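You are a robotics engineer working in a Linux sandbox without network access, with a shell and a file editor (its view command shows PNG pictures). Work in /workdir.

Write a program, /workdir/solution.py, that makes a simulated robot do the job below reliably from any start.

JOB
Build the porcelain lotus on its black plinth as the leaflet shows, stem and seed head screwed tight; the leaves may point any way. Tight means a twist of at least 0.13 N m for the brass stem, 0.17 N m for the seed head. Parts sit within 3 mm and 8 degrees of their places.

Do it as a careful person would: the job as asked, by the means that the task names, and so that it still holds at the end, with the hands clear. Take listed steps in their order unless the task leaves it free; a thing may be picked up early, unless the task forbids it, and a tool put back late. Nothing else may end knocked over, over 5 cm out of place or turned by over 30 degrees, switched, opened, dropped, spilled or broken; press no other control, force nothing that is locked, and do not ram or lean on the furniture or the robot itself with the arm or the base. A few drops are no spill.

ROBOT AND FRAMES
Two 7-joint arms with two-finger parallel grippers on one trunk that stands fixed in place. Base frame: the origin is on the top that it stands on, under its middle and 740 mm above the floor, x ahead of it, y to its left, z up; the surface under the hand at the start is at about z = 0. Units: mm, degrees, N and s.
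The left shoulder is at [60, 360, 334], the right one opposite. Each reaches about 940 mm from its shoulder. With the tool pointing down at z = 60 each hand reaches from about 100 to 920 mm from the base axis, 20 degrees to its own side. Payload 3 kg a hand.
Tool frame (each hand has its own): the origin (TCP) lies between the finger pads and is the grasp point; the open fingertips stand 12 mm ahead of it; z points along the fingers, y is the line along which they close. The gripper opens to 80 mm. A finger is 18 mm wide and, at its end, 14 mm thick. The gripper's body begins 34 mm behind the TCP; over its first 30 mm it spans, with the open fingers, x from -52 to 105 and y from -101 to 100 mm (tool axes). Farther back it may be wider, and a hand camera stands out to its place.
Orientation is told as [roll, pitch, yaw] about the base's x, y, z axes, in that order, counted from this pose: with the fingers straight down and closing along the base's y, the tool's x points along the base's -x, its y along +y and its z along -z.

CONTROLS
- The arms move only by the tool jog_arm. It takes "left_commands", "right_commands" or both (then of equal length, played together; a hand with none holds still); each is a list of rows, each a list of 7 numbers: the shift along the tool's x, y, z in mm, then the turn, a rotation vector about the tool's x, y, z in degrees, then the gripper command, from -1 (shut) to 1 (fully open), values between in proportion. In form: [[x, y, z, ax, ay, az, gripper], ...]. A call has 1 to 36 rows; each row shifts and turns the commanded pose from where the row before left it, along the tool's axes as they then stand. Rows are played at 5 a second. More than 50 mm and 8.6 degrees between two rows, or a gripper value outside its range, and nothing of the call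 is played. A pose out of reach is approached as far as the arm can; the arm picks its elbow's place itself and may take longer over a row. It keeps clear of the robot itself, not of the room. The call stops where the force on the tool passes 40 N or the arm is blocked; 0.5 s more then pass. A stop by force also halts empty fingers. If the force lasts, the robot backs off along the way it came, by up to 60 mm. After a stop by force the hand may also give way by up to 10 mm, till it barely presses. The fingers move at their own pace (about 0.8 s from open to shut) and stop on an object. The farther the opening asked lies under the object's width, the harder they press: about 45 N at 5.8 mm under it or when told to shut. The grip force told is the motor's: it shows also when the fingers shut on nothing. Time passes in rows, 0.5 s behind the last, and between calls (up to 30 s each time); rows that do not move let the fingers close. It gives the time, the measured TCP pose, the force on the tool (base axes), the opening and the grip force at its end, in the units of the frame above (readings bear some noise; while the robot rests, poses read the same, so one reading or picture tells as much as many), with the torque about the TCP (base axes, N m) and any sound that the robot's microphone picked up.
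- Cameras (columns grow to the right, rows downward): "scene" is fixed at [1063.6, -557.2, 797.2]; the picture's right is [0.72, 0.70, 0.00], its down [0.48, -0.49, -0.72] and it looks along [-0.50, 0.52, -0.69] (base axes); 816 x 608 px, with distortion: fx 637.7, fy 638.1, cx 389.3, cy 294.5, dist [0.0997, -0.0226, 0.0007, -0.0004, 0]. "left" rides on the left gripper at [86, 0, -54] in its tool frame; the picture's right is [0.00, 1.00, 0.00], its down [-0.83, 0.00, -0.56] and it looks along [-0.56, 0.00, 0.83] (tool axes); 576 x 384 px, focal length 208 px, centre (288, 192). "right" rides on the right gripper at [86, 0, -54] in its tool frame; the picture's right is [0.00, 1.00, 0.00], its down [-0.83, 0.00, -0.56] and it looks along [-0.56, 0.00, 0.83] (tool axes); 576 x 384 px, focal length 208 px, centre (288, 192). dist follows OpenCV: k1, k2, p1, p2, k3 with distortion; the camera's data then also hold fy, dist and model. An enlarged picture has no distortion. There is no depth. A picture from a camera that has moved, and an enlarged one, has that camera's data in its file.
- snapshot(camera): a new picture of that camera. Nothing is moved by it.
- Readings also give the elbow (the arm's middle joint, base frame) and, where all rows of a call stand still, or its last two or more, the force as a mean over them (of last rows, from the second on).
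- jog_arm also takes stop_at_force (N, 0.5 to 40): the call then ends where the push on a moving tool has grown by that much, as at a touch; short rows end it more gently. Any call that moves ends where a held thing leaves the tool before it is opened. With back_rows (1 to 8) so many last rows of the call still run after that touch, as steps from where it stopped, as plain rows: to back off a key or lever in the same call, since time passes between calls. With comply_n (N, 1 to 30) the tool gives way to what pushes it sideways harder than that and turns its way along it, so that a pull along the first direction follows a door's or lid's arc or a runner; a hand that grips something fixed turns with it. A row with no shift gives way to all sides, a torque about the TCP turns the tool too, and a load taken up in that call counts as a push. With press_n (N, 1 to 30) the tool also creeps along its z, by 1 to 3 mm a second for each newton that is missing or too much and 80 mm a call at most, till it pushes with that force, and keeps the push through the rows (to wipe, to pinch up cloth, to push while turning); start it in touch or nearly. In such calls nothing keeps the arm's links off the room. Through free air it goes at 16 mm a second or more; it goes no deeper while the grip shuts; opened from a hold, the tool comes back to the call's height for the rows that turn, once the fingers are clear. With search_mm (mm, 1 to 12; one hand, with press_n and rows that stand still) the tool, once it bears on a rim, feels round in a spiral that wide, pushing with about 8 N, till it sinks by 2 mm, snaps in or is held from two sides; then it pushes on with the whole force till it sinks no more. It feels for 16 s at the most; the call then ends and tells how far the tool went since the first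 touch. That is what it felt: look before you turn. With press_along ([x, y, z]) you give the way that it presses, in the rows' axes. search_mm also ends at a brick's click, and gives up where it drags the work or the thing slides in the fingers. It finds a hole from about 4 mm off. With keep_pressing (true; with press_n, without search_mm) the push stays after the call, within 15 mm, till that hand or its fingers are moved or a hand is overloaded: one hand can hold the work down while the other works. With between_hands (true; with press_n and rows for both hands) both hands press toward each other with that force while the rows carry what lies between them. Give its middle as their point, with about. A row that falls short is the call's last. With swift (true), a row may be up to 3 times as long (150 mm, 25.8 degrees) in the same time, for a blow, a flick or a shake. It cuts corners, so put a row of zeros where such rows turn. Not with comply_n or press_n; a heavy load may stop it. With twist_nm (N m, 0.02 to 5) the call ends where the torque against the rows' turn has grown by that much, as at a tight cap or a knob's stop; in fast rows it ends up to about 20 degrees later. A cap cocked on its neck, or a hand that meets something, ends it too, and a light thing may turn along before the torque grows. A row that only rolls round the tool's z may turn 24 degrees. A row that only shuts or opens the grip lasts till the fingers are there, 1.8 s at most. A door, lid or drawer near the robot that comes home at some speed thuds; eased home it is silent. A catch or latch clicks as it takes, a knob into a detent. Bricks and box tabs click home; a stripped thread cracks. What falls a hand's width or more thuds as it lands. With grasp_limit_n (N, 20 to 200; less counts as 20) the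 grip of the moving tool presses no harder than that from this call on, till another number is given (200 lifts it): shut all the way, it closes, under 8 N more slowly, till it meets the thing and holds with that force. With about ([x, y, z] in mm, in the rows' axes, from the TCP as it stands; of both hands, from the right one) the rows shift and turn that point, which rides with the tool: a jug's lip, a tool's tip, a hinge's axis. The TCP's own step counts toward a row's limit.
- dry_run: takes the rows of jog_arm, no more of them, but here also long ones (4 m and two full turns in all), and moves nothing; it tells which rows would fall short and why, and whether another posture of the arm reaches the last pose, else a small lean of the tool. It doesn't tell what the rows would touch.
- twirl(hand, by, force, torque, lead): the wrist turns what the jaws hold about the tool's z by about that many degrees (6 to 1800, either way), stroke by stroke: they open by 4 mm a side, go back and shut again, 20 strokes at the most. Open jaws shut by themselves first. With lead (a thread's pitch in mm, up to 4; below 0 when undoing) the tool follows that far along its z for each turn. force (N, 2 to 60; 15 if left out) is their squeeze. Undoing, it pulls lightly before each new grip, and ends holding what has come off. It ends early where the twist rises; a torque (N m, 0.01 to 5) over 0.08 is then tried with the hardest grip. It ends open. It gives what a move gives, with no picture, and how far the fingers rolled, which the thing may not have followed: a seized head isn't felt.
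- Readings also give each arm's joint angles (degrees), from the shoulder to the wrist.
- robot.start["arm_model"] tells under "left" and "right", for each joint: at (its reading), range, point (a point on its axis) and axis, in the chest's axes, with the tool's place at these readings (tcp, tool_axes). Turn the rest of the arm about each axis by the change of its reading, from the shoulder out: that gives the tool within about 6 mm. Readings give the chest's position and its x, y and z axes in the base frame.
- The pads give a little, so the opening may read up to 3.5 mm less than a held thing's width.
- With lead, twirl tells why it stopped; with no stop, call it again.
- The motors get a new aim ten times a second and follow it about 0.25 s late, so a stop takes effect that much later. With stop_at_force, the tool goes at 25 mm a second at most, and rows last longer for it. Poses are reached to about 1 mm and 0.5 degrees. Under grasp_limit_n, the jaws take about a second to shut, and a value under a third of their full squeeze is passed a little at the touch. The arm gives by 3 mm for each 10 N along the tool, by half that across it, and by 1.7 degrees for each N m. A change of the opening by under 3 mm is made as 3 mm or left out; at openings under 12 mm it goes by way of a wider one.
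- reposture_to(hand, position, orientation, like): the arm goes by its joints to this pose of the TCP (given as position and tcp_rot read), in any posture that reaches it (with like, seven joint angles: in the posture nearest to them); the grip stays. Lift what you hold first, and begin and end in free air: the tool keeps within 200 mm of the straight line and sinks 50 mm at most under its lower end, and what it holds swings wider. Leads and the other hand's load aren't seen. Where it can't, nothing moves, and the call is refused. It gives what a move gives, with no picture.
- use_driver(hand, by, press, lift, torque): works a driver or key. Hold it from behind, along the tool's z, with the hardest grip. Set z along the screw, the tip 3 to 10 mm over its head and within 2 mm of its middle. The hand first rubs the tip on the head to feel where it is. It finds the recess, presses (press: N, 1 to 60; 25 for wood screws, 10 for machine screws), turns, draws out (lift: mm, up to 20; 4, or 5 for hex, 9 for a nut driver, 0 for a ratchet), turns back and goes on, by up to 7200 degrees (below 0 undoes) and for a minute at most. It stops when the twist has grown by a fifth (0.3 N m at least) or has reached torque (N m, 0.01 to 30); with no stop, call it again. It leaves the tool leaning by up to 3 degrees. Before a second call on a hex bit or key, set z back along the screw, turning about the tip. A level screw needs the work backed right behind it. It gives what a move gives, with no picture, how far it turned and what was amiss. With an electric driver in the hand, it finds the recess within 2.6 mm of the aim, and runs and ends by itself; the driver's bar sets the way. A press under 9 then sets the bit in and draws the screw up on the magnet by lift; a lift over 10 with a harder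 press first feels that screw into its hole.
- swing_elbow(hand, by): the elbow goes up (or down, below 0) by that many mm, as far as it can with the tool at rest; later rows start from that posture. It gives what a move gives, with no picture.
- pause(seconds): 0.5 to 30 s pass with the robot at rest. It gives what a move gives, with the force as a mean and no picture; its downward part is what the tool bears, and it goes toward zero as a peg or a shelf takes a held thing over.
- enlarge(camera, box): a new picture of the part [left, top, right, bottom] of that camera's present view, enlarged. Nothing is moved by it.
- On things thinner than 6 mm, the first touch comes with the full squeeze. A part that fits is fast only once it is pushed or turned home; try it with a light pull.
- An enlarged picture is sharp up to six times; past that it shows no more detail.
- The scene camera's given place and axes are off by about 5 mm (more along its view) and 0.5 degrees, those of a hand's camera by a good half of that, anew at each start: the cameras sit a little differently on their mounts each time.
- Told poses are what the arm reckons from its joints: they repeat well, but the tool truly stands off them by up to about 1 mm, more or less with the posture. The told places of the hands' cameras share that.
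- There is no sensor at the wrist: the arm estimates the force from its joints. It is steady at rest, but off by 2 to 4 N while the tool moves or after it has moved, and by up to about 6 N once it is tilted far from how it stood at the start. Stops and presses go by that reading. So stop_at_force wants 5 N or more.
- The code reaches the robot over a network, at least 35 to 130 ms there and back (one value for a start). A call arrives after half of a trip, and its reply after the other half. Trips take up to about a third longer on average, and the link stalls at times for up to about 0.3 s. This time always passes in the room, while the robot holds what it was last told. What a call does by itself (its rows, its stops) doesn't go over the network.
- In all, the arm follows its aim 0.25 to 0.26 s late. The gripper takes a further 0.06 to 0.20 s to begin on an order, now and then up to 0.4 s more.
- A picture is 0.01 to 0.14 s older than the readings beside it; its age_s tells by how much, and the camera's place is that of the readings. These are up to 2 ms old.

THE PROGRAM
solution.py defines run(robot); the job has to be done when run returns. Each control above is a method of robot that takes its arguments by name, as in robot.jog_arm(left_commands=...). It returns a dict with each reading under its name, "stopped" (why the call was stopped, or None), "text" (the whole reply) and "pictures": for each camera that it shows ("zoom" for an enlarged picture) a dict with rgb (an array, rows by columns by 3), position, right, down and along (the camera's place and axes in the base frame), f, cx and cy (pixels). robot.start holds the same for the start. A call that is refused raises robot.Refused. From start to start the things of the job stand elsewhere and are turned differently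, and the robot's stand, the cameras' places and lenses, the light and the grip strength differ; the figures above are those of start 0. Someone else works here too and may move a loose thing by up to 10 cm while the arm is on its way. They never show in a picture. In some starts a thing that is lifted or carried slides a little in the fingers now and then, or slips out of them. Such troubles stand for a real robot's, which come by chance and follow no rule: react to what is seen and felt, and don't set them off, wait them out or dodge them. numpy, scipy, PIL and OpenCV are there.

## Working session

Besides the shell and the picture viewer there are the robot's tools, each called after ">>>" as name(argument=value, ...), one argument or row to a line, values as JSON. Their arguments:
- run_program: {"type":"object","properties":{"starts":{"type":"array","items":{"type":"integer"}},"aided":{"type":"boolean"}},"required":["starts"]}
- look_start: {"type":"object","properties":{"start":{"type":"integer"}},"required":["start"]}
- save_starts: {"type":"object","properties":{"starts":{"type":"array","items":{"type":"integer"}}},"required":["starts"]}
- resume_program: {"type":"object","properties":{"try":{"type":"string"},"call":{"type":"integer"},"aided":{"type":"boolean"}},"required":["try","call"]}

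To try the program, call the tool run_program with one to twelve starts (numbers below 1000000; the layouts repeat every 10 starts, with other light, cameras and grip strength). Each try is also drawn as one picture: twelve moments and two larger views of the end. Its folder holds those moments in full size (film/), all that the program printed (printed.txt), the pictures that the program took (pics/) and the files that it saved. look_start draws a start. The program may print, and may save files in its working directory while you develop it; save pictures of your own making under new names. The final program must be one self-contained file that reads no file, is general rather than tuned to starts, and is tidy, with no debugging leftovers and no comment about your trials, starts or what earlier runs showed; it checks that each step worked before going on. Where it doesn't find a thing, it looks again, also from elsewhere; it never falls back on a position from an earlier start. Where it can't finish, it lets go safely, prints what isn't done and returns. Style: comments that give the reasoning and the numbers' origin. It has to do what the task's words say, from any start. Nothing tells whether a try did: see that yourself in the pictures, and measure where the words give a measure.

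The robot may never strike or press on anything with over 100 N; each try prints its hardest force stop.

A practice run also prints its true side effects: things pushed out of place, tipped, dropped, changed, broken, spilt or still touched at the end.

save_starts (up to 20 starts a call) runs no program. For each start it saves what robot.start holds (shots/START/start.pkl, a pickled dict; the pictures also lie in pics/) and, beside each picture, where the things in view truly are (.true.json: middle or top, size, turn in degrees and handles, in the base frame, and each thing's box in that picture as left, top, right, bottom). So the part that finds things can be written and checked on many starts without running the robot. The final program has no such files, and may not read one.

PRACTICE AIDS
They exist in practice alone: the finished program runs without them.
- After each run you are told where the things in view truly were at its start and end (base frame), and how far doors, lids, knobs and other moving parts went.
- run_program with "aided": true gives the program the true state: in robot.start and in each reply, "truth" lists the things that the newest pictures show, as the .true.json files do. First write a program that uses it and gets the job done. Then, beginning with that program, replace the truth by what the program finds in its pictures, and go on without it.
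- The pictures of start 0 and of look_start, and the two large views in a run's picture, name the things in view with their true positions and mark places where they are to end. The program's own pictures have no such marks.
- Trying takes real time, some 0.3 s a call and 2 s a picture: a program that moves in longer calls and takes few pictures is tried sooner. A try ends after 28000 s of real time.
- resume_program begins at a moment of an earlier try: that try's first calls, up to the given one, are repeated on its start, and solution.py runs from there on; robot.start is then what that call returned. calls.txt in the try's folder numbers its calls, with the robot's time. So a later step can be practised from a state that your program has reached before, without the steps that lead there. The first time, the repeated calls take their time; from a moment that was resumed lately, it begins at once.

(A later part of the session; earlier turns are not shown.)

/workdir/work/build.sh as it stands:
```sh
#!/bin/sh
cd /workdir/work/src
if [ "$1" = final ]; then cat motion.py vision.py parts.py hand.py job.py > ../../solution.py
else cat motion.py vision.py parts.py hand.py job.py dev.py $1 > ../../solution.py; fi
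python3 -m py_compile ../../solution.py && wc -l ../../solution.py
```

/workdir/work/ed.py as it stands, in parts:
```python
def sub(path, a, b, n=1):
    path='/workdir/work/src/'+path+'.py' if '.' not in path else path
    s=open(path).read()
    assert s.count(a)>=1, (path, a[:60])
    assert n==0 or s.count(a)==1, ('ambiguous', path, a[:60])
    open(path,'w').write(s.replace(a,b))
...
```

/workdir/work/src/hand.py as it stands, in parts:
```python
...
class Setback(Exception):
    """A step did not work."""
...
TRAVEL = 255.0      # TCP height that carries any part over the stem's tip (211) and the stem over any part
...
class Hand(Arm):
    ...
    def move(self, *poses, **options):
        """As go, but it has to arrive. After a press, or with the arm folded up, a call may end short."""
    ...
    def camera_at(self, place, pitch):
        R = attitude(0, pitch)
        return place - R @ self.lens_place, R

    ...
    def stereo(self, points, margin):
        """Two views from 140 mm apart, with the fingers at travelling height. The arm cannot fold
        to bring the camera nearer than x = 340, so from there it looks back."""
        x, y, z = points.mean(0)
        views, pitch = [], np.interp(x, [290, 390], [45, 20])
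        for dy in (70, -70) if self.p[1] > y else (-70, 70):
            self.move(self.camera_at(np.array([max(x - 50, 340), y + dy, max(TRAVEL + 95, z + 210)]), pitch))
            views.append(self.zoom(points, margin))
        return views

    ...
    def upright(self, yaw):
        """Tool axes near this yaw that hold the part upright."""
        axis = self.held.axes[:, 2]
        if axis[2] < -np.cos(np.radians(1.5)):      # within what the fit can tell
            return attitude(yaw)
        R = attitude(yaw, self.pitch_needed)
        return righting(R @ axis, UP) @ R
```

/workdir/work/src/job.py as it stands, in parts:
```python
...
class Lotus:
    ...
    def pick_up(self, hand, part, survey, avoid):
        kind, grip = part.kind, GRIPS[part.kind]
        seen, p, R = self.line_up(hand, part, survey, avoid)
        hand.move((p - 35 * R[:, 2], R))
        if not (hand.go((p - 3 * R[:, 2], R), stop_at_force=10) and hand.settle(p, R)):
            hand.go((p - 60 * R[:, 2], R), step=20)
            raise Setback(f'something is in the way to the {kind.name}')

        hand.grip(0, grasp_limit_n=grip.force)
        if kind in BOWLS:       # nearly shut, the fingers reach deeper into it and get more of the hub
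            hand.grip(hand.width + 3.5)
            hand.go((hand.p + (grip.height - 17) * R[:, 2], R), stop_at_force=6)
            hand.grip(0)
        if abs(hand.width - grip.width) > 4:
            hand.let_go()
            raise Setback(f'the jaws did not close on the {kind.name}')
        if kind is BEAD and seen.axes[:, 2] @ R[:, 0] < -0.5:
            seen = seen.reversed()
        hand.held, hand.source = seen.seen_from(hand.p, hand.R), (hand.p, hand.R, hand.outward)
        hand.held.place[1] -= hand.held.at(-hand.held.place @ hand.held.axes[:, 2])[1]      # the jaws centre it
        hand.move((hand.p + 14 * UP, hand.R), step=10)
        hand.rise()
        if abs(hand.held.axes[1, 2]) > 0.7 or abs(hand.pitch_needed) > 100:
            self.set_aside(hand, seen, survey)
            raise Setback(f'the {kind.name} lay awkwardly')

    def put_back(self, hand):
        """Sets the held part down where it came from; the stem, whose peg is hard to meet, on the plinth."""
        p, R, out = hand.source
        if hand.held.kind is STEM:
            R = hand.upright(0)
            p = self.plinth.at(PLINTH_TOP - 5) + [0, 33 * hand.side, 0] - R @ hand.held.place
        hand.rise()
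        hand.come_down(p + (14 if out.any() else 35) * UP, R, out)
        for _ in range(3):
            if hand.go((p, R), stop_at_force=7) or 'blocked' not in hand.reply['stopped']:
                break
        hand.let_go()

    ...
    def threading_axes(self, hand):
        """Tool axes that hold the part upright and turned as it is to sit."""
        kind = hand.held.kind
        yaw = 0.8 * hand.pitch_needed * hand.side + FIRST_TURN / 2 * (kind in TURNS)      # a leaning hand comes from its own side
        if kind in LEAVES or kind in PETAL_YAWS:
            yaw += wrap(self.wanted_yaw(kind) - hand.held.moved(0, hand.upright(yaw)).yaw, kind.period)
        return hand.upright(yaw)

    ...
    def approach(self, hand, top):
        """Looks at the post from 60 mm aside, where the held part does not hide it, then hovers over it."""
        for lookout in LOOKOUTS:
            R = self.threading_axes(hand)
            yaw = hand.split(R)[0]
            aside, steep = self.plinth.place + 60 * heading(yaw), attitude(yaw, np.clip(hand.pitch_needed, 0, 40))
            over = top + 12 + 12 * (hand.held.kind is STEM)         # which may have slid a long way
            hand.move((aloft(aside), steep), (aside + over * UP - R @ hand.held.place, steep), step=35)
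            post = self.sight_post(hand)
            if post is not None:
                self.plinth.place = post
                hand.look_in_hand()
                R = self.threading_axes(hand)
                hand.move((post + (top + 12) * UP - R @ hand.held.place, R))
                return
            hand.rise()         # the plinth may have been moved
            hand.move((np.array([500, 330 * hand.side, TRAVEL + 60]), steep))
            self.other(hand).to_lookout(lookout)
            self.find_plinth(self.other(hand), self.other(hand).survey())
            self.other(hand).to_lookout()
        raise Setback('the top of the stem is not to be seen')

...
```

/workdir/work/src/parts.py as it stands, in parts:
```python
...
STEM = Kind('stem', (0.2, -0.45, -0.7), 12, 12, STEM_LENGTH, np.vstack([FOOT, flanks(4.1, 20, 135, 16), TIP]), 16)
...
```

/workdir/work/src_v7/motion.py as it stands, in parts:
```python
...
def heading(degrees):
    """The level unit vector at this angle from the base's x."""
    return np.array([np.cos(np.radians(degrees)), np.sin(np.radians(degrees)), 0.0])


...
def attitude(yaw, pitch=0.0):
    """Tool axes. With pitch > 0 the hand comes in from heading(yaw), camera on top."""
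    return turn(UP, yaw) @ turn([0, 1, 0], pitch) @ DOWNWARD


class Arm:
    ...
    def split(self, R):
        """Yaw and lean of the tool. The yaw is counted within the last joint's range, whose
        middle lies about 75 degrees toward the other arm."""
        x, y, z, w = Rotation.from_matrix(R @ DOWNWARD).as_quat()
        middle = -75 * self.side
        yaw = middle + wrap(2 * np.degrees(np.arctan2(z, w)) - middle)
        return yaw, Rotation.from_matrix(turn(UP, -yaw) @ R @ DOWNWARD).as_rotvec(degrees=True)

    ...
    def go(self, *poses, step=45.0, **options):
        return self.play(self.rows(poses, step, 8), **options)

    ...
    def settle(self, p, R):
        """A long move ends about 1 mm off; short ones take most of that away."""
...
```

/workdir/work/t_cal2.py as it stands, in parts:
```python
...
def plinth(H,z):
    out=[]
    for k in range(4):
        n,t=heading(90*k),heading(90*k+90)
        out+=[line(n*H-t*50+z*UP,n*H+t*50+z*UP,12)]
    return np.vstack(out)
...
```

```bash
cd /workdir/work; cat src/x_lay.py; cat src/dev.py; cat ed.py
```

```text
# ---- the stem is let fall over and has to be picked up lying
if 3000 <= _START < 4000:
    _ST['cap'] = 900
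    _rng = _random.Random(_START)
    def _build3(s):
        for hand in s.hands: hand.calibrate()
        _ST['step'] = (0, 'stem')
        for n in range(4):
            avoid, log = [], []
            for attempt in range(5):
                try:
                    hand, part, survey = s.find(STEM)
                    if not log: log.append(_tr(STEM, part.place) + f' est tilt {part.tilt:.0f}')
                    s.pick_up(hand, part, survey, avoid)
                    if n: s.thread(hand); log.append('threaded')
                    break
                except Setback as e:
                    log.append(str(e)[:40]); s.clear_hands()
                    if 'to be seen' in str(e): note('CYCLE stem FAILED', ' | '.join(log)); return
            else:
                note('CYCLE stem FAILED', ' | '.join(log)); return
            note('CYCLE stem', attempt, ' | '.join(log))
            try:
                hand.move((hand.p + 25 * UP, hand.R)); hand.rise()
                foot = np.array([_rng.uniform(380, 470), s.plinth.place[1] + hand.side * _rng.uniform(110, 230), 14 + _rng.uniform(0, 25)])
                way = _rng.choice([_rng.uniform(-60, 100), _rng.uniform(60, 130)]) * hand.side
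                R = turn(heading(way + 90), 22) @ hand.upright(0.8 * hand.pitch_needed * hand.side)
                p = foot - R @ hand.held.place
                hand.move((aloft(p), R), (p, R), step=30)
                hand.held = None; hand.grip(80); hand.let_go(); s.clear_hands()
            except Setback as e:
                note('  placing:', e); s.clear_hands()
        s.add(STEM)
    Lotus.build = _build3


# ---- development logging
import pickle, functools, traceback, time as _time
_LOG, _TXT, _CTX = [], open('log.txt', 'w'), ['']
np.set_printoptions(suppress=True, precision=2, linewidth=200)
_NAMES = {"leaf's hub": 'leaf', 'plinth': 'plinth', 'stem': 'brass', 'bead': 'bead', 'large leaf': 'large', 'small leaf': 'small lotus', 'sepal ring': 'sepal', 'widest ring': 'widest',
          'wide ring': 'wide p', 'narrow ring': 'narrow', 'smallest ring': 'smallest', 'seed head': 'seed'}
_ST = dict(clock=0, truth=None)
def note(*a):
    print(f"[{_ST['clock']:6.1f}]", *a, file=_TXT, flush=True)
def _ps(p): return f'{p.kind.name} {p.place} ax {np.degrees(p.axes[:, 2])} yaw {p.yaw:.1f}'
def _tr(kind, near):
    T = [t for t in _ST['truth'] or [] if _NAMES[kind.name] in t['name']]
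    if not T: return ''
    t = min(T, key=lambda t: np.linalg.norm(np.array(t['centre']) - near)); return f"TRUE {t['centre']} yaw {t['yaw']} tilt {t['tilt']}"
class _Spy:
    def __init__(s, robot): s._r = robot
    def __getattr__(s, n):
        f = getattr(s._r, n)
        if n in ('start', 'Refused'): return f
        def g(**k):
            r = f(**k)
            _ST['clock'] = r.get('clock', _ST['clock'])
            if _ST['clock'] > _ST.get('cap', 2000): raise RuntimeError('clock cap')
            if r.get('truth'): _ST['truth'] = r['truth']
            if n == 'jog_arm':
                h = 'left' if 'left_commands' in k else 'right'
                snd = [l for l in r['text'].split('\n') if 'sound' in l.lower()]
                _LOG.append(dict(tag='jog', ctx=_CTX[-1], hand=h, clock=r['clock'], rows=k[h + '_commands'], opts={a: b for a, b in k.items() if 'commands' not in a},
                                 r={a: b for a, b in r.items() if a not in ('pictures', 'truth')}))
                if r['stopped'] or snd or 'short' in r['text']: note('   jog', _CTX[-1], h, (r['stopped'] or '')[:60], snd, [l[:90] for l in r['text'].split('\n') if 'short' in l], r[h + '_position'], r[h + '_force'], r[h + '_width'])
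            return r
        return g
def _wrap(owner, name, after=None):
    f = owner[name] if isinstance(owner, dict) else getattr(owner, name)
    @functools.wraps(f)
    def g(*a, **k):
        _CTX.append(name)
        try:
            r = f(*a, **k)
        except Setback as e:
            if not hasattr(e, 'told'): e.told = note('SETBACK in', name, e)
            raise
        finally:
            _CTX.pop()
        if after: after(r, *a, **k)
        return r
    owner.__setitem__(name, g) if isinstance(owner, dict) else setattr(owner, name, g)
def _pic(pic, hand, box=None):
    d = {k: v for k, v in pic.items() if k != 'rgb'}; d['png'] = cv2.imencode('.jpg', pic['rgb'], [1, 96, cv2.IMWRITE_JPEG_SAMPLING_FACTOR, cv2.IMWRITE_JPEG_SAMPLING_FACTOR_444])[1]
    _ST['n'] = _ST.get('n', -1) + 1
    _LOG.append(dict(tag='pic', n=_ST['n'], ctx='/'.join(_CTX[1:]), hand=hand.name, p=hand.p.copy(), R=hand.R.copy(), width=hand.width, mount=hand.mount, pic=d, truth=_ST['truth'], clock=_ST['clock'],
                     held=hand.held and (hand.held.kind.name, hand.held.place.copy(), hand.held.axes.copy()), step=_ST.get('step')))
_wrap(Hand, 'picture', _pic)
_wrap(Hand, 'calibrate', lambda r, h: note('mount', h.name, h.mount))
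_score = Part.score
def _sc(p, views):
    s = _score(p, views); _ST['score'] = s
    if _CTX[-1] not in ('recognise', 'part_in_hand'): note(f"  #{_ST['n']} {_CTX[-1]} {s:.2f}", _ps(p), _tr(p.kind, p.place))
    return s
Part.score = _sc
_wrap(globals(), 'recognise', lambda r, kind, views, near, table: note(f"  #{_ST['n']} recognise {kind.name} at {near.mean(0)} {r[0]:.2f}", r[1] and _ps(r[1]), _tr(kind, near.mean(0))))
_wrap(globals(), 'part_in_hand', lambda r, *a: note(f"  #{_ST['n']} look_in_hand {r[0]:.2f}", _ps(r[1]), _tr(r[1].kind, r[1].place)))
_wrap(globals(), 'stem_in_hand')
_wrap(Hand, 'look_in_hand', lambda r, h: note('    held', _ps(h.held), 'w', h.width))
_wrap(Lotus, 'choose_grasp', lambda r, s, h, *a: note('  grasp', h.name, r[0], round(h.split(r[1])[0]), h.split(r[1])[1], 'out', r[2]))
_wrap(Lotus, 'pick_up', lambda r, s, h, *a: note('    picked', _ps(h.held), 'w', h.width, h.reply[h.name + '_grasp_force']))
_wrap(Lotus, 'sight_post', lambda r, s, h: note(f"  #{_ST['n']} post", r, 'plinth', s.plinth.place))
_wrap(Lotus, 'thread', lambda r, s, h: note('  threaded base', h.held.moved(h.p, h.R).place, 'lowest', round(s.lowest_base(h), 1), 'tcp', h.p, round(h.split(h.R)[0]), h.split(h.R)[1], h.reply[h.name + '_force']))
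def _tq(r, h, *a):
    note('    turn', h.name, round(a[-2] if len(a) > 2 else a[-1] if np.ndim(a[0]) else a[0]), 'T', h.reply[h.name + '_ft_torque'], 'F', h.reply[h.name + '_force'], h.reply[h.name + '_grasp_force'], h.width, h.p)
_wrap(Hand, 'swivel', _tq); _wrap(Arm, 'roll', lambda r, h, *a: a[0] > 0 and _tq(r, h, *a))
_wrap(Lotus, 'hold_plinth', lambda r, s, h: note('  hold', h.name, h.p, h.reply[h.name + '_force']))
_wrap(Lotus, 'feel_foot', lambda r, s, h: note('    felt', _ps(h.held)))
for _n in ('find', 'find_plinth', 'fit_plinth', 'inspect', 'screw', 'tighten_foot', 'tighten_head', 'put_back', 'set_aside', 'clear_hands', 'approach', 'line_up', 'true_up'): _wrap(Lotus, _n)
_wrap(Hand, 'unwind', lambda r, h: note('  UNWIND', h.name, h.p, np.round(h.joints), h.reply['stopped']))
for _n in ('survey', 'let_go', 'look_at'): _wrap(Hand, _n)
_add = Lotus.add
def _add2(s, kind, *a):
    pickle.dump(_LOG, open('log.pkl', 'wb'))
    _ST['step'] = (len(s.stack), kind.name); note('==', len(s.stack), kind.name, 'elbows', [h.reply[h.name + '_elbow'] for h in s.hands]); return _add(s, kind, *a)
Lotus.add = _add2
def _all(tag):
    note('ALL', tag, ' '.join(f"{t['name'][:10].replace(' ', '_')}:{t['centre'][2]:.0f}/{t['yaw']:.0f}/{t['tilt']}" for t in _ST['truth'] or [] if abs(t['centre'][1]) < 130 and 'leaflet' not in t['name']))
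_wrap(Lotus, 'side_view', lambda r, s, h, k: _all('inspect'))
_wrap(Lotus, 'turn_ring', lambda r, s, h, ring, d: note('  TURN_RING', ring.kind.name, round(d, 1)))
_wrap(Lotus, 'stroke', lambda r, s, *a: s.stack and _all('stroke'))
_run = run
def run(robot):
    try:
        _run(_Spy(robot))
        note('END')
    except Exception:
        note(traceback.format_exc()); print(traceback.format_exc()[-600:])
    finally:
        pickle.dump(_LOG, open('log.pkl', 'wb'))
def sub(path, a, b, n=1):
    path='/workdir/work/src/'+path+'.py' if '.' not in path else path
    s=open(path).read()
    assert s.count(a)>=1, (path, a[:60])
    assert n==0 or s.count(a)==1, ('ambiguous', path, a[:60])
    open(path,'w').write(s.replace(a,b))
def cut(path, start, end, new):
    path='/workdir/work/src/'+path+'.py'
    s=open(path).read(); a=s.index(start); b=s.index(end,a) if end else len(s)
    open(path,'w').write(s[:a]+new+s[b:])
```

```bash
cd /workdir/work; cp -r src src_v8; cat > e14.py <<'EOF'
from ed import *
sub('job', """            yaw = hand.split(R)[0]
            aside, steep = self.plinth.place + 60 * heading(yaw), attitude(yaw, np.clip(hand.pitch_needed, 0, 40))
            over = top + 12 + 12 * (hand.held.kind is STEM)         # which may have slid a long way
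""", """            yaw, stem = hand.split(R)[0], hand.held.kind is STEM
            aside = self.plinth.place + 60 * heading(yaw + 40 * (stem and hand.pitch_needed > 60))      # held across, it is in the way
            steep, over = attitude(yaw, np.clip(hand.pitch_needed, 0, 40)), top + 12 + 12 * stem        # it may have slid a long way
""")
sub('job', """        if not (hand.go((p - 3 * R[:, 2], R), stop_at_force=10) and hand.settle(p, R)):
            hand.go((p - 60 * R[:, 2], R), step=20)
            raise Setback(f'something is in the way to the {kind.name}')
""", """        if not (hand.go((p - 3 * R[:, 2], R), stop_at_force=10) and hand.settle(p, R)):
            if kind is not STEM or seen.tilt < 60 or np.linalg.norm(hand.p - p) > 9:
                hand.go((p - 60 * R[:, 2], R), step=20)
                raise Setback(f'something is in the way to the {kind.name}')
            hand.go((hand.p - R[:, 2], R))      # the fingertips have met what the rod lies on
            seen.place = seen.place + (hand.p - p) @ R[:, 2] * R[:, 2]
""")
sub('job', "            R = hand.upright(0)\n", "            R = self.threading_axes(hand)\n")
sub('hand', """        to bring the camera nearer than x = 340, so from there it looks back.\"\"\"
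""", """        to bring the camera nearer than x = 340, nor stretch it more than 620 mm from the shoulder.\"\"\"
""")
sub('hand', """            self.move(self.camera_at(np.array([max(x - 50, 340), y + dy, max(TRAVEL + 95, z + 210)]), pitch))
""", """            ahead = self.shoulder[0] + np.sqrt(620 ** 2 - min(abs(y + dy - self.shoulder[1]), 550) ** 2)
            self.move(self.camera_at(np.array([np.clip(x - 50, 340, ahead), y + dy, max(TRAVEL + 95, z + 210)]), pitch))
""")
EOF
python3 e14.py; cat src/x_shuf.py src/x_lay.py > src/x_both.py; ./build.sh x_both.py; grep -n "lookout is LOOKOUTS\|def stereo" -A0 src/*.py | head; ls ../runs | tail -12; for s in 3000 3001 3002 3006; do echo == $s; grep -h "CYCLE\|SETBACK" ../runs/026_start$s/log.txt | cut -c1-220 | head -12; done
```

```text
1709 ../../solution.py
src/data1.py:41:    def stereo(a,t,span):
--
src/hand.py:90:        if lookout is LOOKOUTS[0] and abs(self.joints[2]) > 45:     # the elbow has strayed; the forearm would sweep low
--
src/hand.py:125:    def stereo(self, points, margin):
--
src/job.py:95:            if lookout is LOOKOUTS[0] or self.plinth is None:
025_start2018
025_start86
026_start2020
026_start2023
026_start3000
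026_start3001
026_start3002
026_start3006
026_start93
026_start96
026_start97
026_start98
== 3000
[  25.2] CYCLE stem 0 TRUE [400.0, -236.0, 101.0] yaw 179.0 tilt 0 est tilt 0
[  99.9] SETBACK in pick_up something is in the way to the stem
[ 134.5] SETBACK in find the right arm is at its limits
[ 193.1] SETBACK in pick_up something is in the way to the stem
[ 225.4] SETBACK in pick_up something is in the way to the stem
[ 348.0] SETBACK in approach the top of the stem is not to be seen
[ 363.3] CYCLE stem FAILED TRUE [460.0, -256.0, 14.0] yaw -168.0 tilt 90 est tilt 93 | something is in the way to the stem | the right arm is at its limits | something is in the way to the stem | something is in the way 
== 3001
[  26.6] CYCLE stem 0 TRUE [395.0, -230.0, 101.0] yaw 180.0 tilt 0 est tilt 0
[ 118.6] SETBACK in approach the top of the stem is not to be seen
[ 132.1] CYCLE stem FAILED TRUE [426.0, -274.0, 27.0] yaw -172.0 tilt 86 est tilt 93 | the top of the stem is not to be seen
== 3002
[  25.7] CYCLE stem 0 TRUE [395.0, -180.0, 101.0] yaw 180.0 tilt 0 est tilt 0
[ 126.6] SETBACK in approach the top of the stem is not to be seen
[ 138.2] SETBACK in let_go the right arm is at its limits
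[ 141.7] SETBACK in let_go the right arm is at its limits
[ 145.2] SETBACK in let_go the right arm is at its limits
[ 145.2] CYCLE stem FAILED TRUE [405.0, -251.0, 24.0] yaw -180.0 tilt 89 est tilt 93 | the top of the stem is not to be seen
[ 148.7] SETBACK in let_go the right arm is at its limits
[ 152.2] SETBACK in let_go the right arm is at its limits
[ 155.7] SETBACK in let_go the right arm is at its limits
== 3006
[  25.8] CYCLE stem 0 TRUE [395.0, -180.0, 101.0] yaw 180.0 tilt 0 est tilt 0
[ 122.8] SETBACK in approach the top of the stem is not to be seen
[ 133.4] SETBACK in let_go the right arm is at its limits
[ 136.6] SETBACK in let_go the right arm is at its limits
[ 139.9] SETBACK in let_go the right arm is at its limits
[ 139.9] CYCLE stem FAILED TRUE [413.0, -254.0, 18.0] yaw 157.0 tilt 93 est tilt 93 | the top of the stem is not to be seen
[ 143.2] SETBACK in let_go the right arm is at its limits
[ 146.5] SETBACK in let_go the right arm is at its limits
[ 149.8] SETBACK in let_go the right arm is at its limits
```

```bash
cd /workdir/work; python3 - <<'EOF'
from ed import *
sub('job', """            hand.go((hand.p - R[:, 2], R))      # the fingertips have met what the rod lies on
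            seen.place = seen.place + (hand.p - p) @ R[:, 2] * R[:, 2]
""", """            seen.place = seen.place + (hand.p - p) @ R[:, 2] * R[:, 2]      # the fingertips have met what the rod lies on
""")
EOF
./build.sh x_both.py; sed -n 1,30p src/x_shuf.py
```

```text
1708 ../../solution.py

# ---- shuffle test: parts are put down anywhere and have to be found and picked again
import os as _os, random as _random
_START = int(_os.getcwd().rsplit('start', 1)[-1]) if 'start' in _os.getcwd() else -1
if 2000 <= _START < 3000:
    _ST['cap'] = 1500
    _rng, _SEEN, _ONLY = _random.Random(_START), {}, [None]
    _wrap(Hand, 'survey', lambda r, h: _SEEN.__setitem__(h.name, _ST['truth']))
    _spots = Survey.spots
    def _spots2(s, kind):
        found = _spots(s, kind)
        return [f for f in found if np.hypot(*(f[1][0] - _ONLY[0])[:2]) < 30] if kind is BEAD and _ONLY[0] is not None else found
    Survey.spots = _spots2
    def _things(): return [t for T in _SEEN.values() for t in T]
    def _target(s, hand, kind):
        boards = [t for t in _things() if 'board' in t['name'] and t['centre'][1] * hand.side > 0]
        for _ in range(400):
            c = np.array([_rng.uniform(215, 380 if _rng.random() < 0.5 else 690), s.plinth.place[1] + hand.side * _rng.uniform(120, 470), 0])
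            if boards and _rng.random() < 0.55:
                b = boards[0]; half = np.array(b['size']) / 2; q = np.array([_rng.uniform(-1, 1), _rng.uniform(-1, 1), 0]) * half; k = _rng.randrange(2)
                q[k] = _rng.choice([-1, 1]) * (half[k] + _rng.uniform(-6, 18)); c = (b['centre'] + turn(UP, b['yaw']) @ q) * [1, 1, 0]
            if c[0] > (640 if kind.size < 15 else 700 - kind.size * 0.5) or (c[0] < 300 + kind.size and abs(c[1] - s.plinth.place[1]) < 160 + kind.size): continue
            if np.hypot(*(c - s.plinth.place)[:2]) < 90 + kind.size: continue
            yaw = _rng.uniform(-180, 180); hub_ = c - (kind.reach - kind.size) * heading(yaw) * (kind in LEAVES)
            ok = True
            for t in _things():
                if any(w in t['name'] for w in ('board', 'leaflet', 'plinth', 'brass')) or np.hypot(*(t['centre'] - hand.source[0])[:2]) < (55 if kind in LEAVES else 20) and _NAMES[kind.name] in t['name']: continue
                r = max(t['size'][:2]) / 2
                if np.hypot(*(t['centre'] - c)[:2]) < r + kind.size + 18 or np.hypot(*(t['centre'] - hub_)[:2]) < r + 40: ok = False
            if not ok or np.hypot(*(c - [395, s.plinth.place[1] - 220, 0])[:2]) < kind.reach + 12: continue
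```

>>> run_program(
  starts=[3010,3011,3012,3014,3015,3017],
  aided=true,
)

```text
start 3010: the program ran to its end; ended at 396 s after 268 calls; force stops 1, the hardest at 40 N; side effects: none; picture: runs/027_start3010/film.png
truly, at the start (base frame, mm): lotus plinth middle [470.0, -10.0, 21.0], turned 90.0 degrees; stem bead middle [699.0, -288.0, 9.0], turned -77.0 degrees; large lotus leaf middle [611.0, -337.0, 17.0], turned -93.0 degrees; stem bead middle [488.0, -414.0, 19.0], turned -119.0 degrees; small lotus leaf middle [516.0, -329.0, 17.0], turned -87.0 degrees; stem bead middle [495.0, -228.0, 19.0], turned 89.0 degrees; sepal ring middle [395.0, -415.0, 16.0], turned -170.0 degrees; widest petal ring middle [371.0, 353.0, 32.0], turned -42.0 degrees; wide petal ring middle [620.0, 231.0, 30.0], turned 99.0 degrees; narrow petal ring middle [590.0, 387.0, 26.0], turned 85.0 degrees; smallest petal ring middle [500.0, 213.0, 22.0], turned 89.0 degrees; brass stem middle [400.0, -236.0, 101.0], turned 179.0 degrees; seed head middle [405.0, 214.0, 23.0], turned 179.0 degrees; petal board middle [521.0, 288.0, 5.0], turned 89.0 degrees; stem board middle [498.0, -308.0, 10.0], turned 89.0 degrees; lotus leaflet middle [179.0, 12.0, 133.0], turned 88.0 degrees
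truly, at the end (base frame, mm): lotus plinth middle [472.0, -12.0, 21.0], turned 87.0 degrees; stem bead middle [699.0, -288.0, 9.0], turned -77.0 degrees; large lotus leaf middle [611.0, -337.0, 17.0], turned -93.0 degrees; stem bead middle [492.0, -414.0, 19.0], turned -119.0 degrees; small lotus leaf middle [516.0, -329.0, 17.0], turned -87.0 degrees; stem bead middle [495.0, -228.0, 19.0], turned 89.0 degrees; sepal ring middle [395.0, -415.0, 16.0], turned -170.0 degrees; widest petal ring middle [371.0, 353.0, 32.0], turned -42.0 degrees; wide petal ring middle [620.0, 231.0, 30.0], turned 99.0 degrees; narrow petal ring middle [590.0, 387.0, 26.0], turned 85.0 degrees; smallest petal ring middle [500.0, 213.0, 22.0], turned 89.0 degrees; brass stem middle [472.0, -12.0, 121.0], turned -99.0 degrees; seed head middle [405.0, 214.0, 23.0], turned 179.0 degrees; petal board middle [521.0, 288.0, 5.0], turned 89.0 degrees; stem board middle [499.0, -308.0, 10.0], turned 89.0 degrees

start 3011: the program ran to its end; ended at 675 s after 506 calls; force stops 1, the hardest at 52 N; side effects: none; picture: runs/027_start3011/film.png
truly, at the start (base frame, mm): lotus plinth middle [470.0, -10.0, 21.0], turned 90.0 degrees; stem bead middle [620.0, -220.0, 19.0], turned 90.0 degrees; large lotus leaf middle [609.0, -326.0, 17.0], turned -92.0 degrees; stem bead middle [432.0, -355.0, 19.0], turned 125.0 degrees; small lotus leaf middle [513.0, -320.0, 17.0], turned -86.0 degrees; stem bead middle [490.0, -220.0, 19.0], turned 90.0 degrees; sepal ring middle [382.0, -416.0, 16.0], turned 93.0 degrees; widest petal ring middle [397.0, 389.0, 32.0], turned 162.0 degrees; wide petal ring middle [611.0, 232.0, 30.0], turned 96.0 degrees; narrow petal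 ring middle [593.0, 393.0, 26.0], turned -163.0 degrees; smallest petal ring middle [490.0, 220.0, 22.0], turned 86.0 degrees; brass stem middle [395.0, -230.0, 101.0], turned 180.0 degrees; seed head middle [395.0, 226.0, 23.0], turned 176.0 degrees; petal board middle [515.0, 293.0, 5.0], turned 86.0 degrees; stem board middle [495.0, -300.0, 10.0], turned 90.0 degrees
truly, at the end (base frame, mm): lotus plinth middle [479.0, -14.0, 21.0], turned 90.0 degrees; stem bead middle [620.0, -220.0, 19.0], turned 90.0 degrees; large lotus leaf middle [608.0, -326.0, 17.0], turned -92.0 degrees; stem bead middle [435.0, -362.0, 19.0], turned 124.0 degrees; small lotus leaf middle [512.0, -320.0, 17.0], turned -86.0 degrees; stem bead middle [490.0, -220.0, 19.0], turned 90.0 degrees; sepal ring middle [387.0, -431.0, 12.0], turned 101.0 degrees; widest petal ring middle [397.0, 389.0, 32.0], turned 162.0 degrees; wide petal ring middle [611.0, 232.0, 30.0], turned 96.0 degrees; narrow petal ring middle [593.0, 393.0, 26.0], turned -163.0 degrees; smallest petal ring middle [490.0, 220.0, 22.0], turned 86.0 degrees; brass stem middle [479.0, -14.0, 121.0], turned -112.0 degrees; seed head middle [395.0, 226.0, 23.0], turned 176.0 degrees; petal board middle [515.0, 293.0, 5.0], turned 86.0 degrees; stem board middle [495.0, -300.0, 10.0], turned 90.0 degrees
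the right hand did not get through: stopped in row 1 (right hand): the force on the tool changed by as much as was asked; the commanded pose now lies on the row's line, as far along as the tool got

start 3012: the program ran to its end; ended at 362 s after 273 calls; force stops 1, the hardest at 40 N; side effects: none; picture: runs/027_start3012/film.png
truly, at the start (base frame, mm): lotus plinth middle [470.0, 40.0, 21.0], turned 90.0 degrees; stem bead middle [620.0, -170.0, 19.0], turned 90.0 degrees; large lotus leaf middle [609.0, -276.0, 17.0], turned -92.0 degrees; stem bead middle [555.0, -170.0, 19.0], turned 90.0 degrees; small lotus leaf middle [513.0, -270.0, 17.0], turned -86.0 degrees; stem bead middle [490.0, -170.0, 19.0], turned 90.0 degrees; sepal ring middle [413.0, -347.0, 16.0], turned -122.0 degrees; widest petal ring middle [400.0, 386.0, 32.0], turned 79.0 degrees; wide petal ring middle [601.0, 289.0, 30.0], turned 99.0 degrees; narrow petal ring middle [631.0, 412.0, 26.0], turned -168.0 degrees; smallest petal ring middle [481.0, 271.0, 22.0], turned 89.0 degrees; brass stem middle [395.0, -180.0, 101.0], turned 180.0 degrees; seed head middle [386.0, 273.0, 23.0], turned 179.0 degrees; stem board middle [495.0, -250.0, 10.0], turned 90.0 degrees; petal board middle [502.0, 346.0, 5.0], turned 89.0 degrees; lotus leaflet middle [190.0, 40.0, 133.0], turned 90.0 degrees
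truly, at the end (base frame, mm): lotus plinth middle [471.0, 39.0, 21.0], turned 91.0 degrees; stem bead middle [622.0, -166.0, 19.0], turned 91.0 degrees; large lotus leaf middle [613.0, -273.0, 17.0], turned -89.0 degrees; stem bead middle [557.0, -167.0, 19.0], turned 91.0 degrees; small lotus leaf middle [517.0, -268.0, 17.0], turned -81.0 degrees; stem bead middle [492.0, -168.0, 19.0], turned 91.0 degrees; sepal ring middle [416.0, -346.0, 16.0], turned -121.0 degrees; widest petal ring middle [392.0, 389.0, 32.0], turned 77.0 degrees; wide petal ring middle [601.0, 289.0, 30.0], turned 99.0 degrees; narrow petal ring middle [631.0, 412.0, 26.0], turned -168.0 degrees; smallest petal ring middle [498.0, 260.0, 22.0], turned 106.0 degrees; brass stem middle [514.0, 148.0, 29.0], turned 133.0 degrees; seed head middle [386.0, 273.0, 23.0], turned 179.0 degrees; petal board middle [502.0, 346.0, 5.0], turned 89.0 degrees; stem board middle [497.0, -248.0, 10.0], turned 91.0 degrees

start 3014: the program ran to its end; ended at 403 s after 280 calls; force stops 0; side effects: none; picture: runs/027_start3014/film.png
truly, at the start (base frame, mm): lotus plinth middle [470.0, -10.0, 21.0], turned 90.0 degrees; stem bead middle [620.0, -220.0, 19.0], turned 90.0 degrees; large lotus leaf middle [609.0, -326.0, 17.0], turned -92.0 degrees; stem bead middle [555.0, -220.0, 19.0], turned 90.0 degrees; small lotus leaf middle [513.0, -320.0, 17.0], turned -86.0 degrees; stem bead middle [490.0, -220.0, 19.0], turned 90.0 degrees; sepal ring middle [425.0, -383.0, 16.0], turned -69.0 degrees; widest petal ring middle [400.0, 373.0, 32.0], turned -63.0 degrees; wide petal ring middle [615.0, 249.0, 30.0], turned 103.0 degrees; narrow petal ring middle [544.0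, 456.0, 16.0], turned 98.0 degrees; smallest petal ring middle [496.0, 223.0, 22.0], turned 93.0 degrees; brass stem middle [395.0, -230.0, 101.0], turned 180.0 degrees; seed head middle [402.0, 219.0, 23.0], turned -177.0 degrees; stem board middle [495.0, -300.0, 10.0], turned 90.0 degrees; petal board middle [513.0, 299.0, 5.0], turned 93.0 degrees
truly, at the end (base frame, mm): lotus plinth middle [470.0, -9.0, 21.0], turned 90.0 degrees; stem bead middle [624.0, -220.0, 19.0], turned 90.0 degrees; large lotus leaf middle [613.0, -326.0, 17.0], turned -92.0 degrees; stem bead middle [559.0, -220.0, 19.0], turned 90.0 degrees; small lotus leaf middle [517.0, -320.0, 17.0], turned -86.0 degrees; stem bead middle [494.0, -220.0, 19.0], turned 90.0 degrees; sepal ring middle [429.0, -383.0, 16.0], turned -69.0 degrees; widest petal ring middle [400.0, 373.0, 32.0], turned -63.0 degrees; wide petal ring middle [615.0, 249.0, 30.0], turned 103.0 degrees; narrow petal ring middle [544.0, 456.0, 16.0], turned 98.0 degrees; smallest petal ring middle [496.0, 223.0, 22.0], turned 93.0 degrees; brass stem middle [470.0, -9.0, 121.0], turned -119.0 degrees; seed head middle [402.0, 219.0, 23.0], turned -177.0 degrees; petal board middle [513.0, 299.0, 5.0], turned 93.0 degrees; stem board middle [499.0, -300.0, 10.0], turned 90.0 degrees

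start 3015: the program ran to its end; ended at 430 s after 285 calls; force stops 1, the hardest at 42 N; side effects: none; picture: runs/027_start3015/film.png
truly, at the start (base frame, mm): lotus plinth middle [470.0, -10.0, 21.0], turned 90.0 degrees; stem bead middle [620.0, -411.0, 19.0], turned -144.0 degrees; large lotus leaf middle [609.0, -326.0, 17.0], turned -92.0 degrees; stem bead middle [555.0, -220.0, 19.0], turned 90.0 degrees; small lotus leaf middle [513.0, -320.0, 17.0], turned -86.0 degrees; stem bead middle [490.0, -220.0, 19.0], turned 90.0 degrees; sepal ring middle [423.0, -416.0, 16.0], turned -57.0 degrees; widest petal ring middle [392.0, 345.0, 32.0], turned -157.0 degrees; wide petal ring middle [615.0, 238.0, 30.0], turned 101.0 degrees; narrow petal ring middle [598.0, 389.0, 26.0], turned 158.0 degrees; smallest petal ring middle [495.0, 217.0, 22.0], turned 91.0 degrees; brass stem middle [395.0, -230.0, 101.0], turned 180.0 degrees; seed head middle [400.0, 215.0, 23.0], turned -179.0 degrees; stem board middle [495.0, -300.0, 10.0], turned 90.0 degrees; petal board middle [514.0, 292.0, 5.0], turned 91.0 degrees; lotus leaflet middle [190.0, -10.0, 133.0], turned 90.0 degrees
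truly, at the end (base frame, mm): lotus plinth middle [470.0, -15.0, 21.0], turned 89.0 degrees; stem bead middle [627.0, -411.0, 19.0], turned -144.0 degrees; large lotus leaf middle [615.0, -327.0, 17.0], turned -92.0 degrees; stem bead middle [562.0, -220.0, 19.0], turned 90.0 degrees; small lotus leaf middle [520.0, -321.0, 17.0], turned -86.0 degrees; stem bead middle [497.0, -220.0, 19.0], turned 90.0 degrees; sepal ring middle [451.0, -433.0, 8.0], turned -42.0 degrees; widest petal ring middle [392.0, 345.0, 32.0], turned -157.0 degrees; wide petal ring middle [615.0, 238.0, 30.0], turned 101.0 degrees; narrow petal ring middle [598.0, 389.0, 26.0], turned 158.0 degrees; smallest petal ring middle [495.0, 217.0, 22.0], turned 91.0 degrees; brass stem middle [470.0, -15.0, 121.0], turned -59.0 degrees; seed head middle [400.0, 215.0, 23.0], turned -179.0 degrees; petal board middle [514.0, 292.0, 5.0], turned 91.0 degrees; stem board middle [502.0, -300.0, 10.0], turned 90.0 degrees

start 3017: the program ran to its end; ended at 168 s after 118 calls; force stops 0; side effects: none; picture: runs/027_start3017/film.png
truly, at the start (base frame, mm): lotus plinth middle [470.0, -10.0, 21.0], turned 90.0 degrees; stem bead middle [403.0, -445.0, 9.0], turned -5.0 degrees; large lotus leaf middle [608.0, -327.0, 17.0], turned -92.0 degrees; stem bead middle [471.0, -406.0, 19.0], turned -91.0 degrees; small lotus leaf middle [512.0, -321.0, 17.0], turned -86.0 degrees; stem bead middle [490.0, -220.0, 19.0], turned 90.0 degrees; sepal ring middle [405.0, -342.0, 16.0], turned 90.0 degrees; widest petal ring middle [417.0, 433.0, 24.0], turned 164.0 degrees; wide petal ring middle [595.0, 225.0, 30.0], turned 100.0 degrees; narrow petal ring middle [595.0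, 366.0, 26.0], turned -59.0 degrees; smallest petal ring middle [419.0, 299.0, 22.0], turned 99.0 degrees; brass stem middle [395.0, -230.0, 101.0], turned 180.0 degrees; seed head middle [346.0, 299.0, 23.0], turned 57.0 degrees; stem board middle [495.0, -300.0, 10.0], turned 90.0 degrees; petal board middle [495.0, 280.0, 5.0], turned 90.0 degrees; lotus leaflet middle [190.0, -10.0, 133.0], turned 90.0 degrees
truly, at the end (base frame, mm): lotus plinth middle [470.0, -10.0, 21.0], turned 90.0 degrees; stem bead middle [403.0, -445.0, 9.0], turned -5.0 degrees; large lotus leaf middle [608.0, -327.0, 17.0], turned -92.0 degrees; stem bead middle [471.0, -406.0, 19.0], turned -91.0 degrees; small lotus leaf middle [512.0, -321.0, 17.0], turned -86.0 degrees; stem bead middle [490.0, -221.0, 19.0], turned 90.0 degrees; sepal ring middle [405.0, -342.0, 16.0], turned 90.0 degrees; widest petal ring middle [417.0, 433.0, 24.0], turned 164.0 degrees; wide petal ring middle [595.0, 225.0, 30.0], turned 100.0 degrees; narrow petal ring middle [595.0, 366.0, 26.0], turned -59.0 degrees; smallest petal ring middle [419.0, 299.0, 22.0], turned 99.0 degrees; brass stem middle [512.0, -209.0, 14.0], turned -136.0 degrees; seed head middle [346.0, 299.0, 23.0], turned 57.0 degrees; stem board middle [495.0, -300.0, 10.0], turned 90.0 degrees; petal board middle [495.0, 280.0, 5.0], turned 90.0 degrees
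```

```bash
cd /workdir/work; for s in 3010 3011 3012 3014 3015 3017; do echo == $s; grep -h "CYCLE\|SETBACK\|placing\|40 N\|over its limit" ../runs/027_start$s/log.txt | cut -c1-260 | head -16; done
```

```text
== 3010
[  26.8] CYCLE stem 0 TRUE [400.0, -236.0, 101.0] yaw 179.0 tilt 0 est tilt 0
[  82.4] CYCLE stem 0 TRUE [564.0, -117.0, 8.0] yaw 130.0 tilt 93 est tilt 93 | threaded
[  92.7]   placing: the right hand did not get through: stopped in row 9 (right hand): the arm was blocked (hand on something outside); the commanded pose is now the measured one
[ 142.2] CYCLE stem 0 TRUE [472.0, -47.0, 121.0] yaw 115.0 tilt 0 est tilt 0 | threaded
[ 200.0] CYCLE stem 0 TRUE [562.0, -121.0, 8.0] yaw 104.0 tilt 93 est tilt 93 | threaded
[ 205.7]   placing: the right hand did not get through: stopped in row 15 (right hand): the force on the tool passed its limit at 40 N (the readings are from after the stop); the commanded pose is now the measured one
== 3011
[  26.2] CYCLE stem 0 TRUE [395.0, -230.0, 101.0] yaw 180.0 tilt 0 est tilt 0
[  83.2] CYCLE stem 0 TRUE [421.0, -295.0, 28.0] yaw -173.0 tilt 86 est tilt 93 | threaded
[ 192.0] CYCLE stem 0 TRUE [488.0, -185.0, 14.0] yaw -115.0 tilt 88 est tilt 93 | threaded
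[ 269.2] CYCLE stem 0 TRUE [374.0, -340.0, 18.0] yaw -20.0 tilt 93 est tilt 93 | threaded
[ 280.6]   placing: the right hand did not get through: stopped in row 10 (right hand): the arm was blocked (hand on something outside); the commanded pose is now the measured one
[ 484.2] SETBACK in tighten_foot the right hand did not get through: stopped in row 1 (right hand): the force on the tool changed by as much as was asked; the commanded pose now lies on the row's line, as far along as the tool got
== 3012
[  24.1] CYCLE stem 0 TRUE [395.0, -180.0, 101.0] yaw 180.0 tilt 0 est tilt 0
[  80.3] CYCLE stem 0 TRUE [439.0, -257.0, 18.0] yaw -159.0 tilt 93 est tilt 93 | threaded
[  90.9]   placing: the right hand did not get through: stopped in row 9 (right hand): the force on the tool passed its limit at 40 N (the readings are from after the stop); the commanded pose is now the measured one
[ 122.8] SETBACK in pick_up something is in the way to the stem
[ 169.0] CYCLE stem 1 TRUE [468.0, 11.0, 121.0] yaw 29.0 tilt 0 est tilt 0 | something is in the way to the stem | threaded
[ 198.4] SETBACK in pick_up something is in the way to the stem
[ 225.5] SETBACK in pick_up something is in the way to the stem
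[ 252.8] SETBACK in pick_up something is in the way to the stem
[ 326.1] SETBACK in thread the stem slipped out
[ 354.5] SETBACK in line_up the stem is no longer where it was
[ 362.1] CYCLE stem FAILED TRUE [444.0, 287.0, 22.0] yaw 8.0 tilt 83 est tilt 93 | something is in the way to the stem | something is in the way to the stem | something is in the way to the stem | the stem slipped out | the stem is no longer where it was
== 3014
[  24.2] CYCLE stem 0 TRUE [395.0, -230.0, 101.0] yaw 180.0 tilt 0 est tilt 0
[  71.5] CYCLE stem 0 TRUE [310.0, -257.0, 14.0] yaw 108.0 tilt 96 est tilt 93 | threaded
[ 136.7] CYCLE stem 0 TRUE [514.0, -104.0, 8.0] yaw -152.0 tilt 93 est tilt 93 | threaded
[ 146.9]   placing: the right hand did not get through: stopped in row 9 (right hand): the arm was blocked (hand on something outside); the commanded pose is now the measured one
[ 193.1] CYCLE stem 0 TRUE [471.0, -44.0, 121.0] yaw 125.0 tilt 0 est tilt 0 | threaded
== 3015
[  26.1] CYCLE stem 0 TRUE [395.0, -230.0, 101.0] yaw 180.0 tilt 0 est tilt 0
[  75.8] CYCLE stem 0 TRUE [439.0, -312.0, 18.0] yaw -180.0 tilt 93 est tilt 93 | threaded
[  86.4]   placing: the right hand did not get through: stopped in row 10 (right hand): the arm was blocked (hand on something outside); the commanded pose is now the measured one
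[ 119.5] SETBACK in pick_up something is in the way to the stem
[ 160.5] CYCLE stem 1 TRUE [471.0, -44.0, 121.0] yaw 86.0 tilt 0 est tilt 0 | something is in the way to the stem | threaded
[ 218.9] CYCLE stem 0 TRUE [340.0, -287.0, 14.0] yaw -38.0 tilt 96 est tilt 98 | threaded
[ 231.6]   placing: the right hand did not get through: stopped in row 10 (right hand): the force on the tool passed its limit at 42 N (the readings are from after the stop); the commanded pose is now the measured one
== 3017
[  22.4] CYCLE stem 0 TRUE [395.0, -230.0, 101.0] yaw 180.0 tilt 0 est tilt 0
[  50.6] SETBACK in pick_up something is in the way to the stem
[  77.5] SETBACK in pick_up something is in the way to the stem
[ 106.2] SETBACK in pick_up something is in the way to the stem
[ 133.4] SETBACK in pick_up something is in the way to the stem
[ 159.9] SETBACK in pick_up something is in the way to the stem
[ 167.5] CYCLE stem FAILED TRUE [512.0, -209.0, 14.0] yaw -136.0 tilt 90 est tilt 93 | something is in the way to the stem | something is in the way to the stem | something is in the way to the stem | something is in the way to the stem | something is in the w
```

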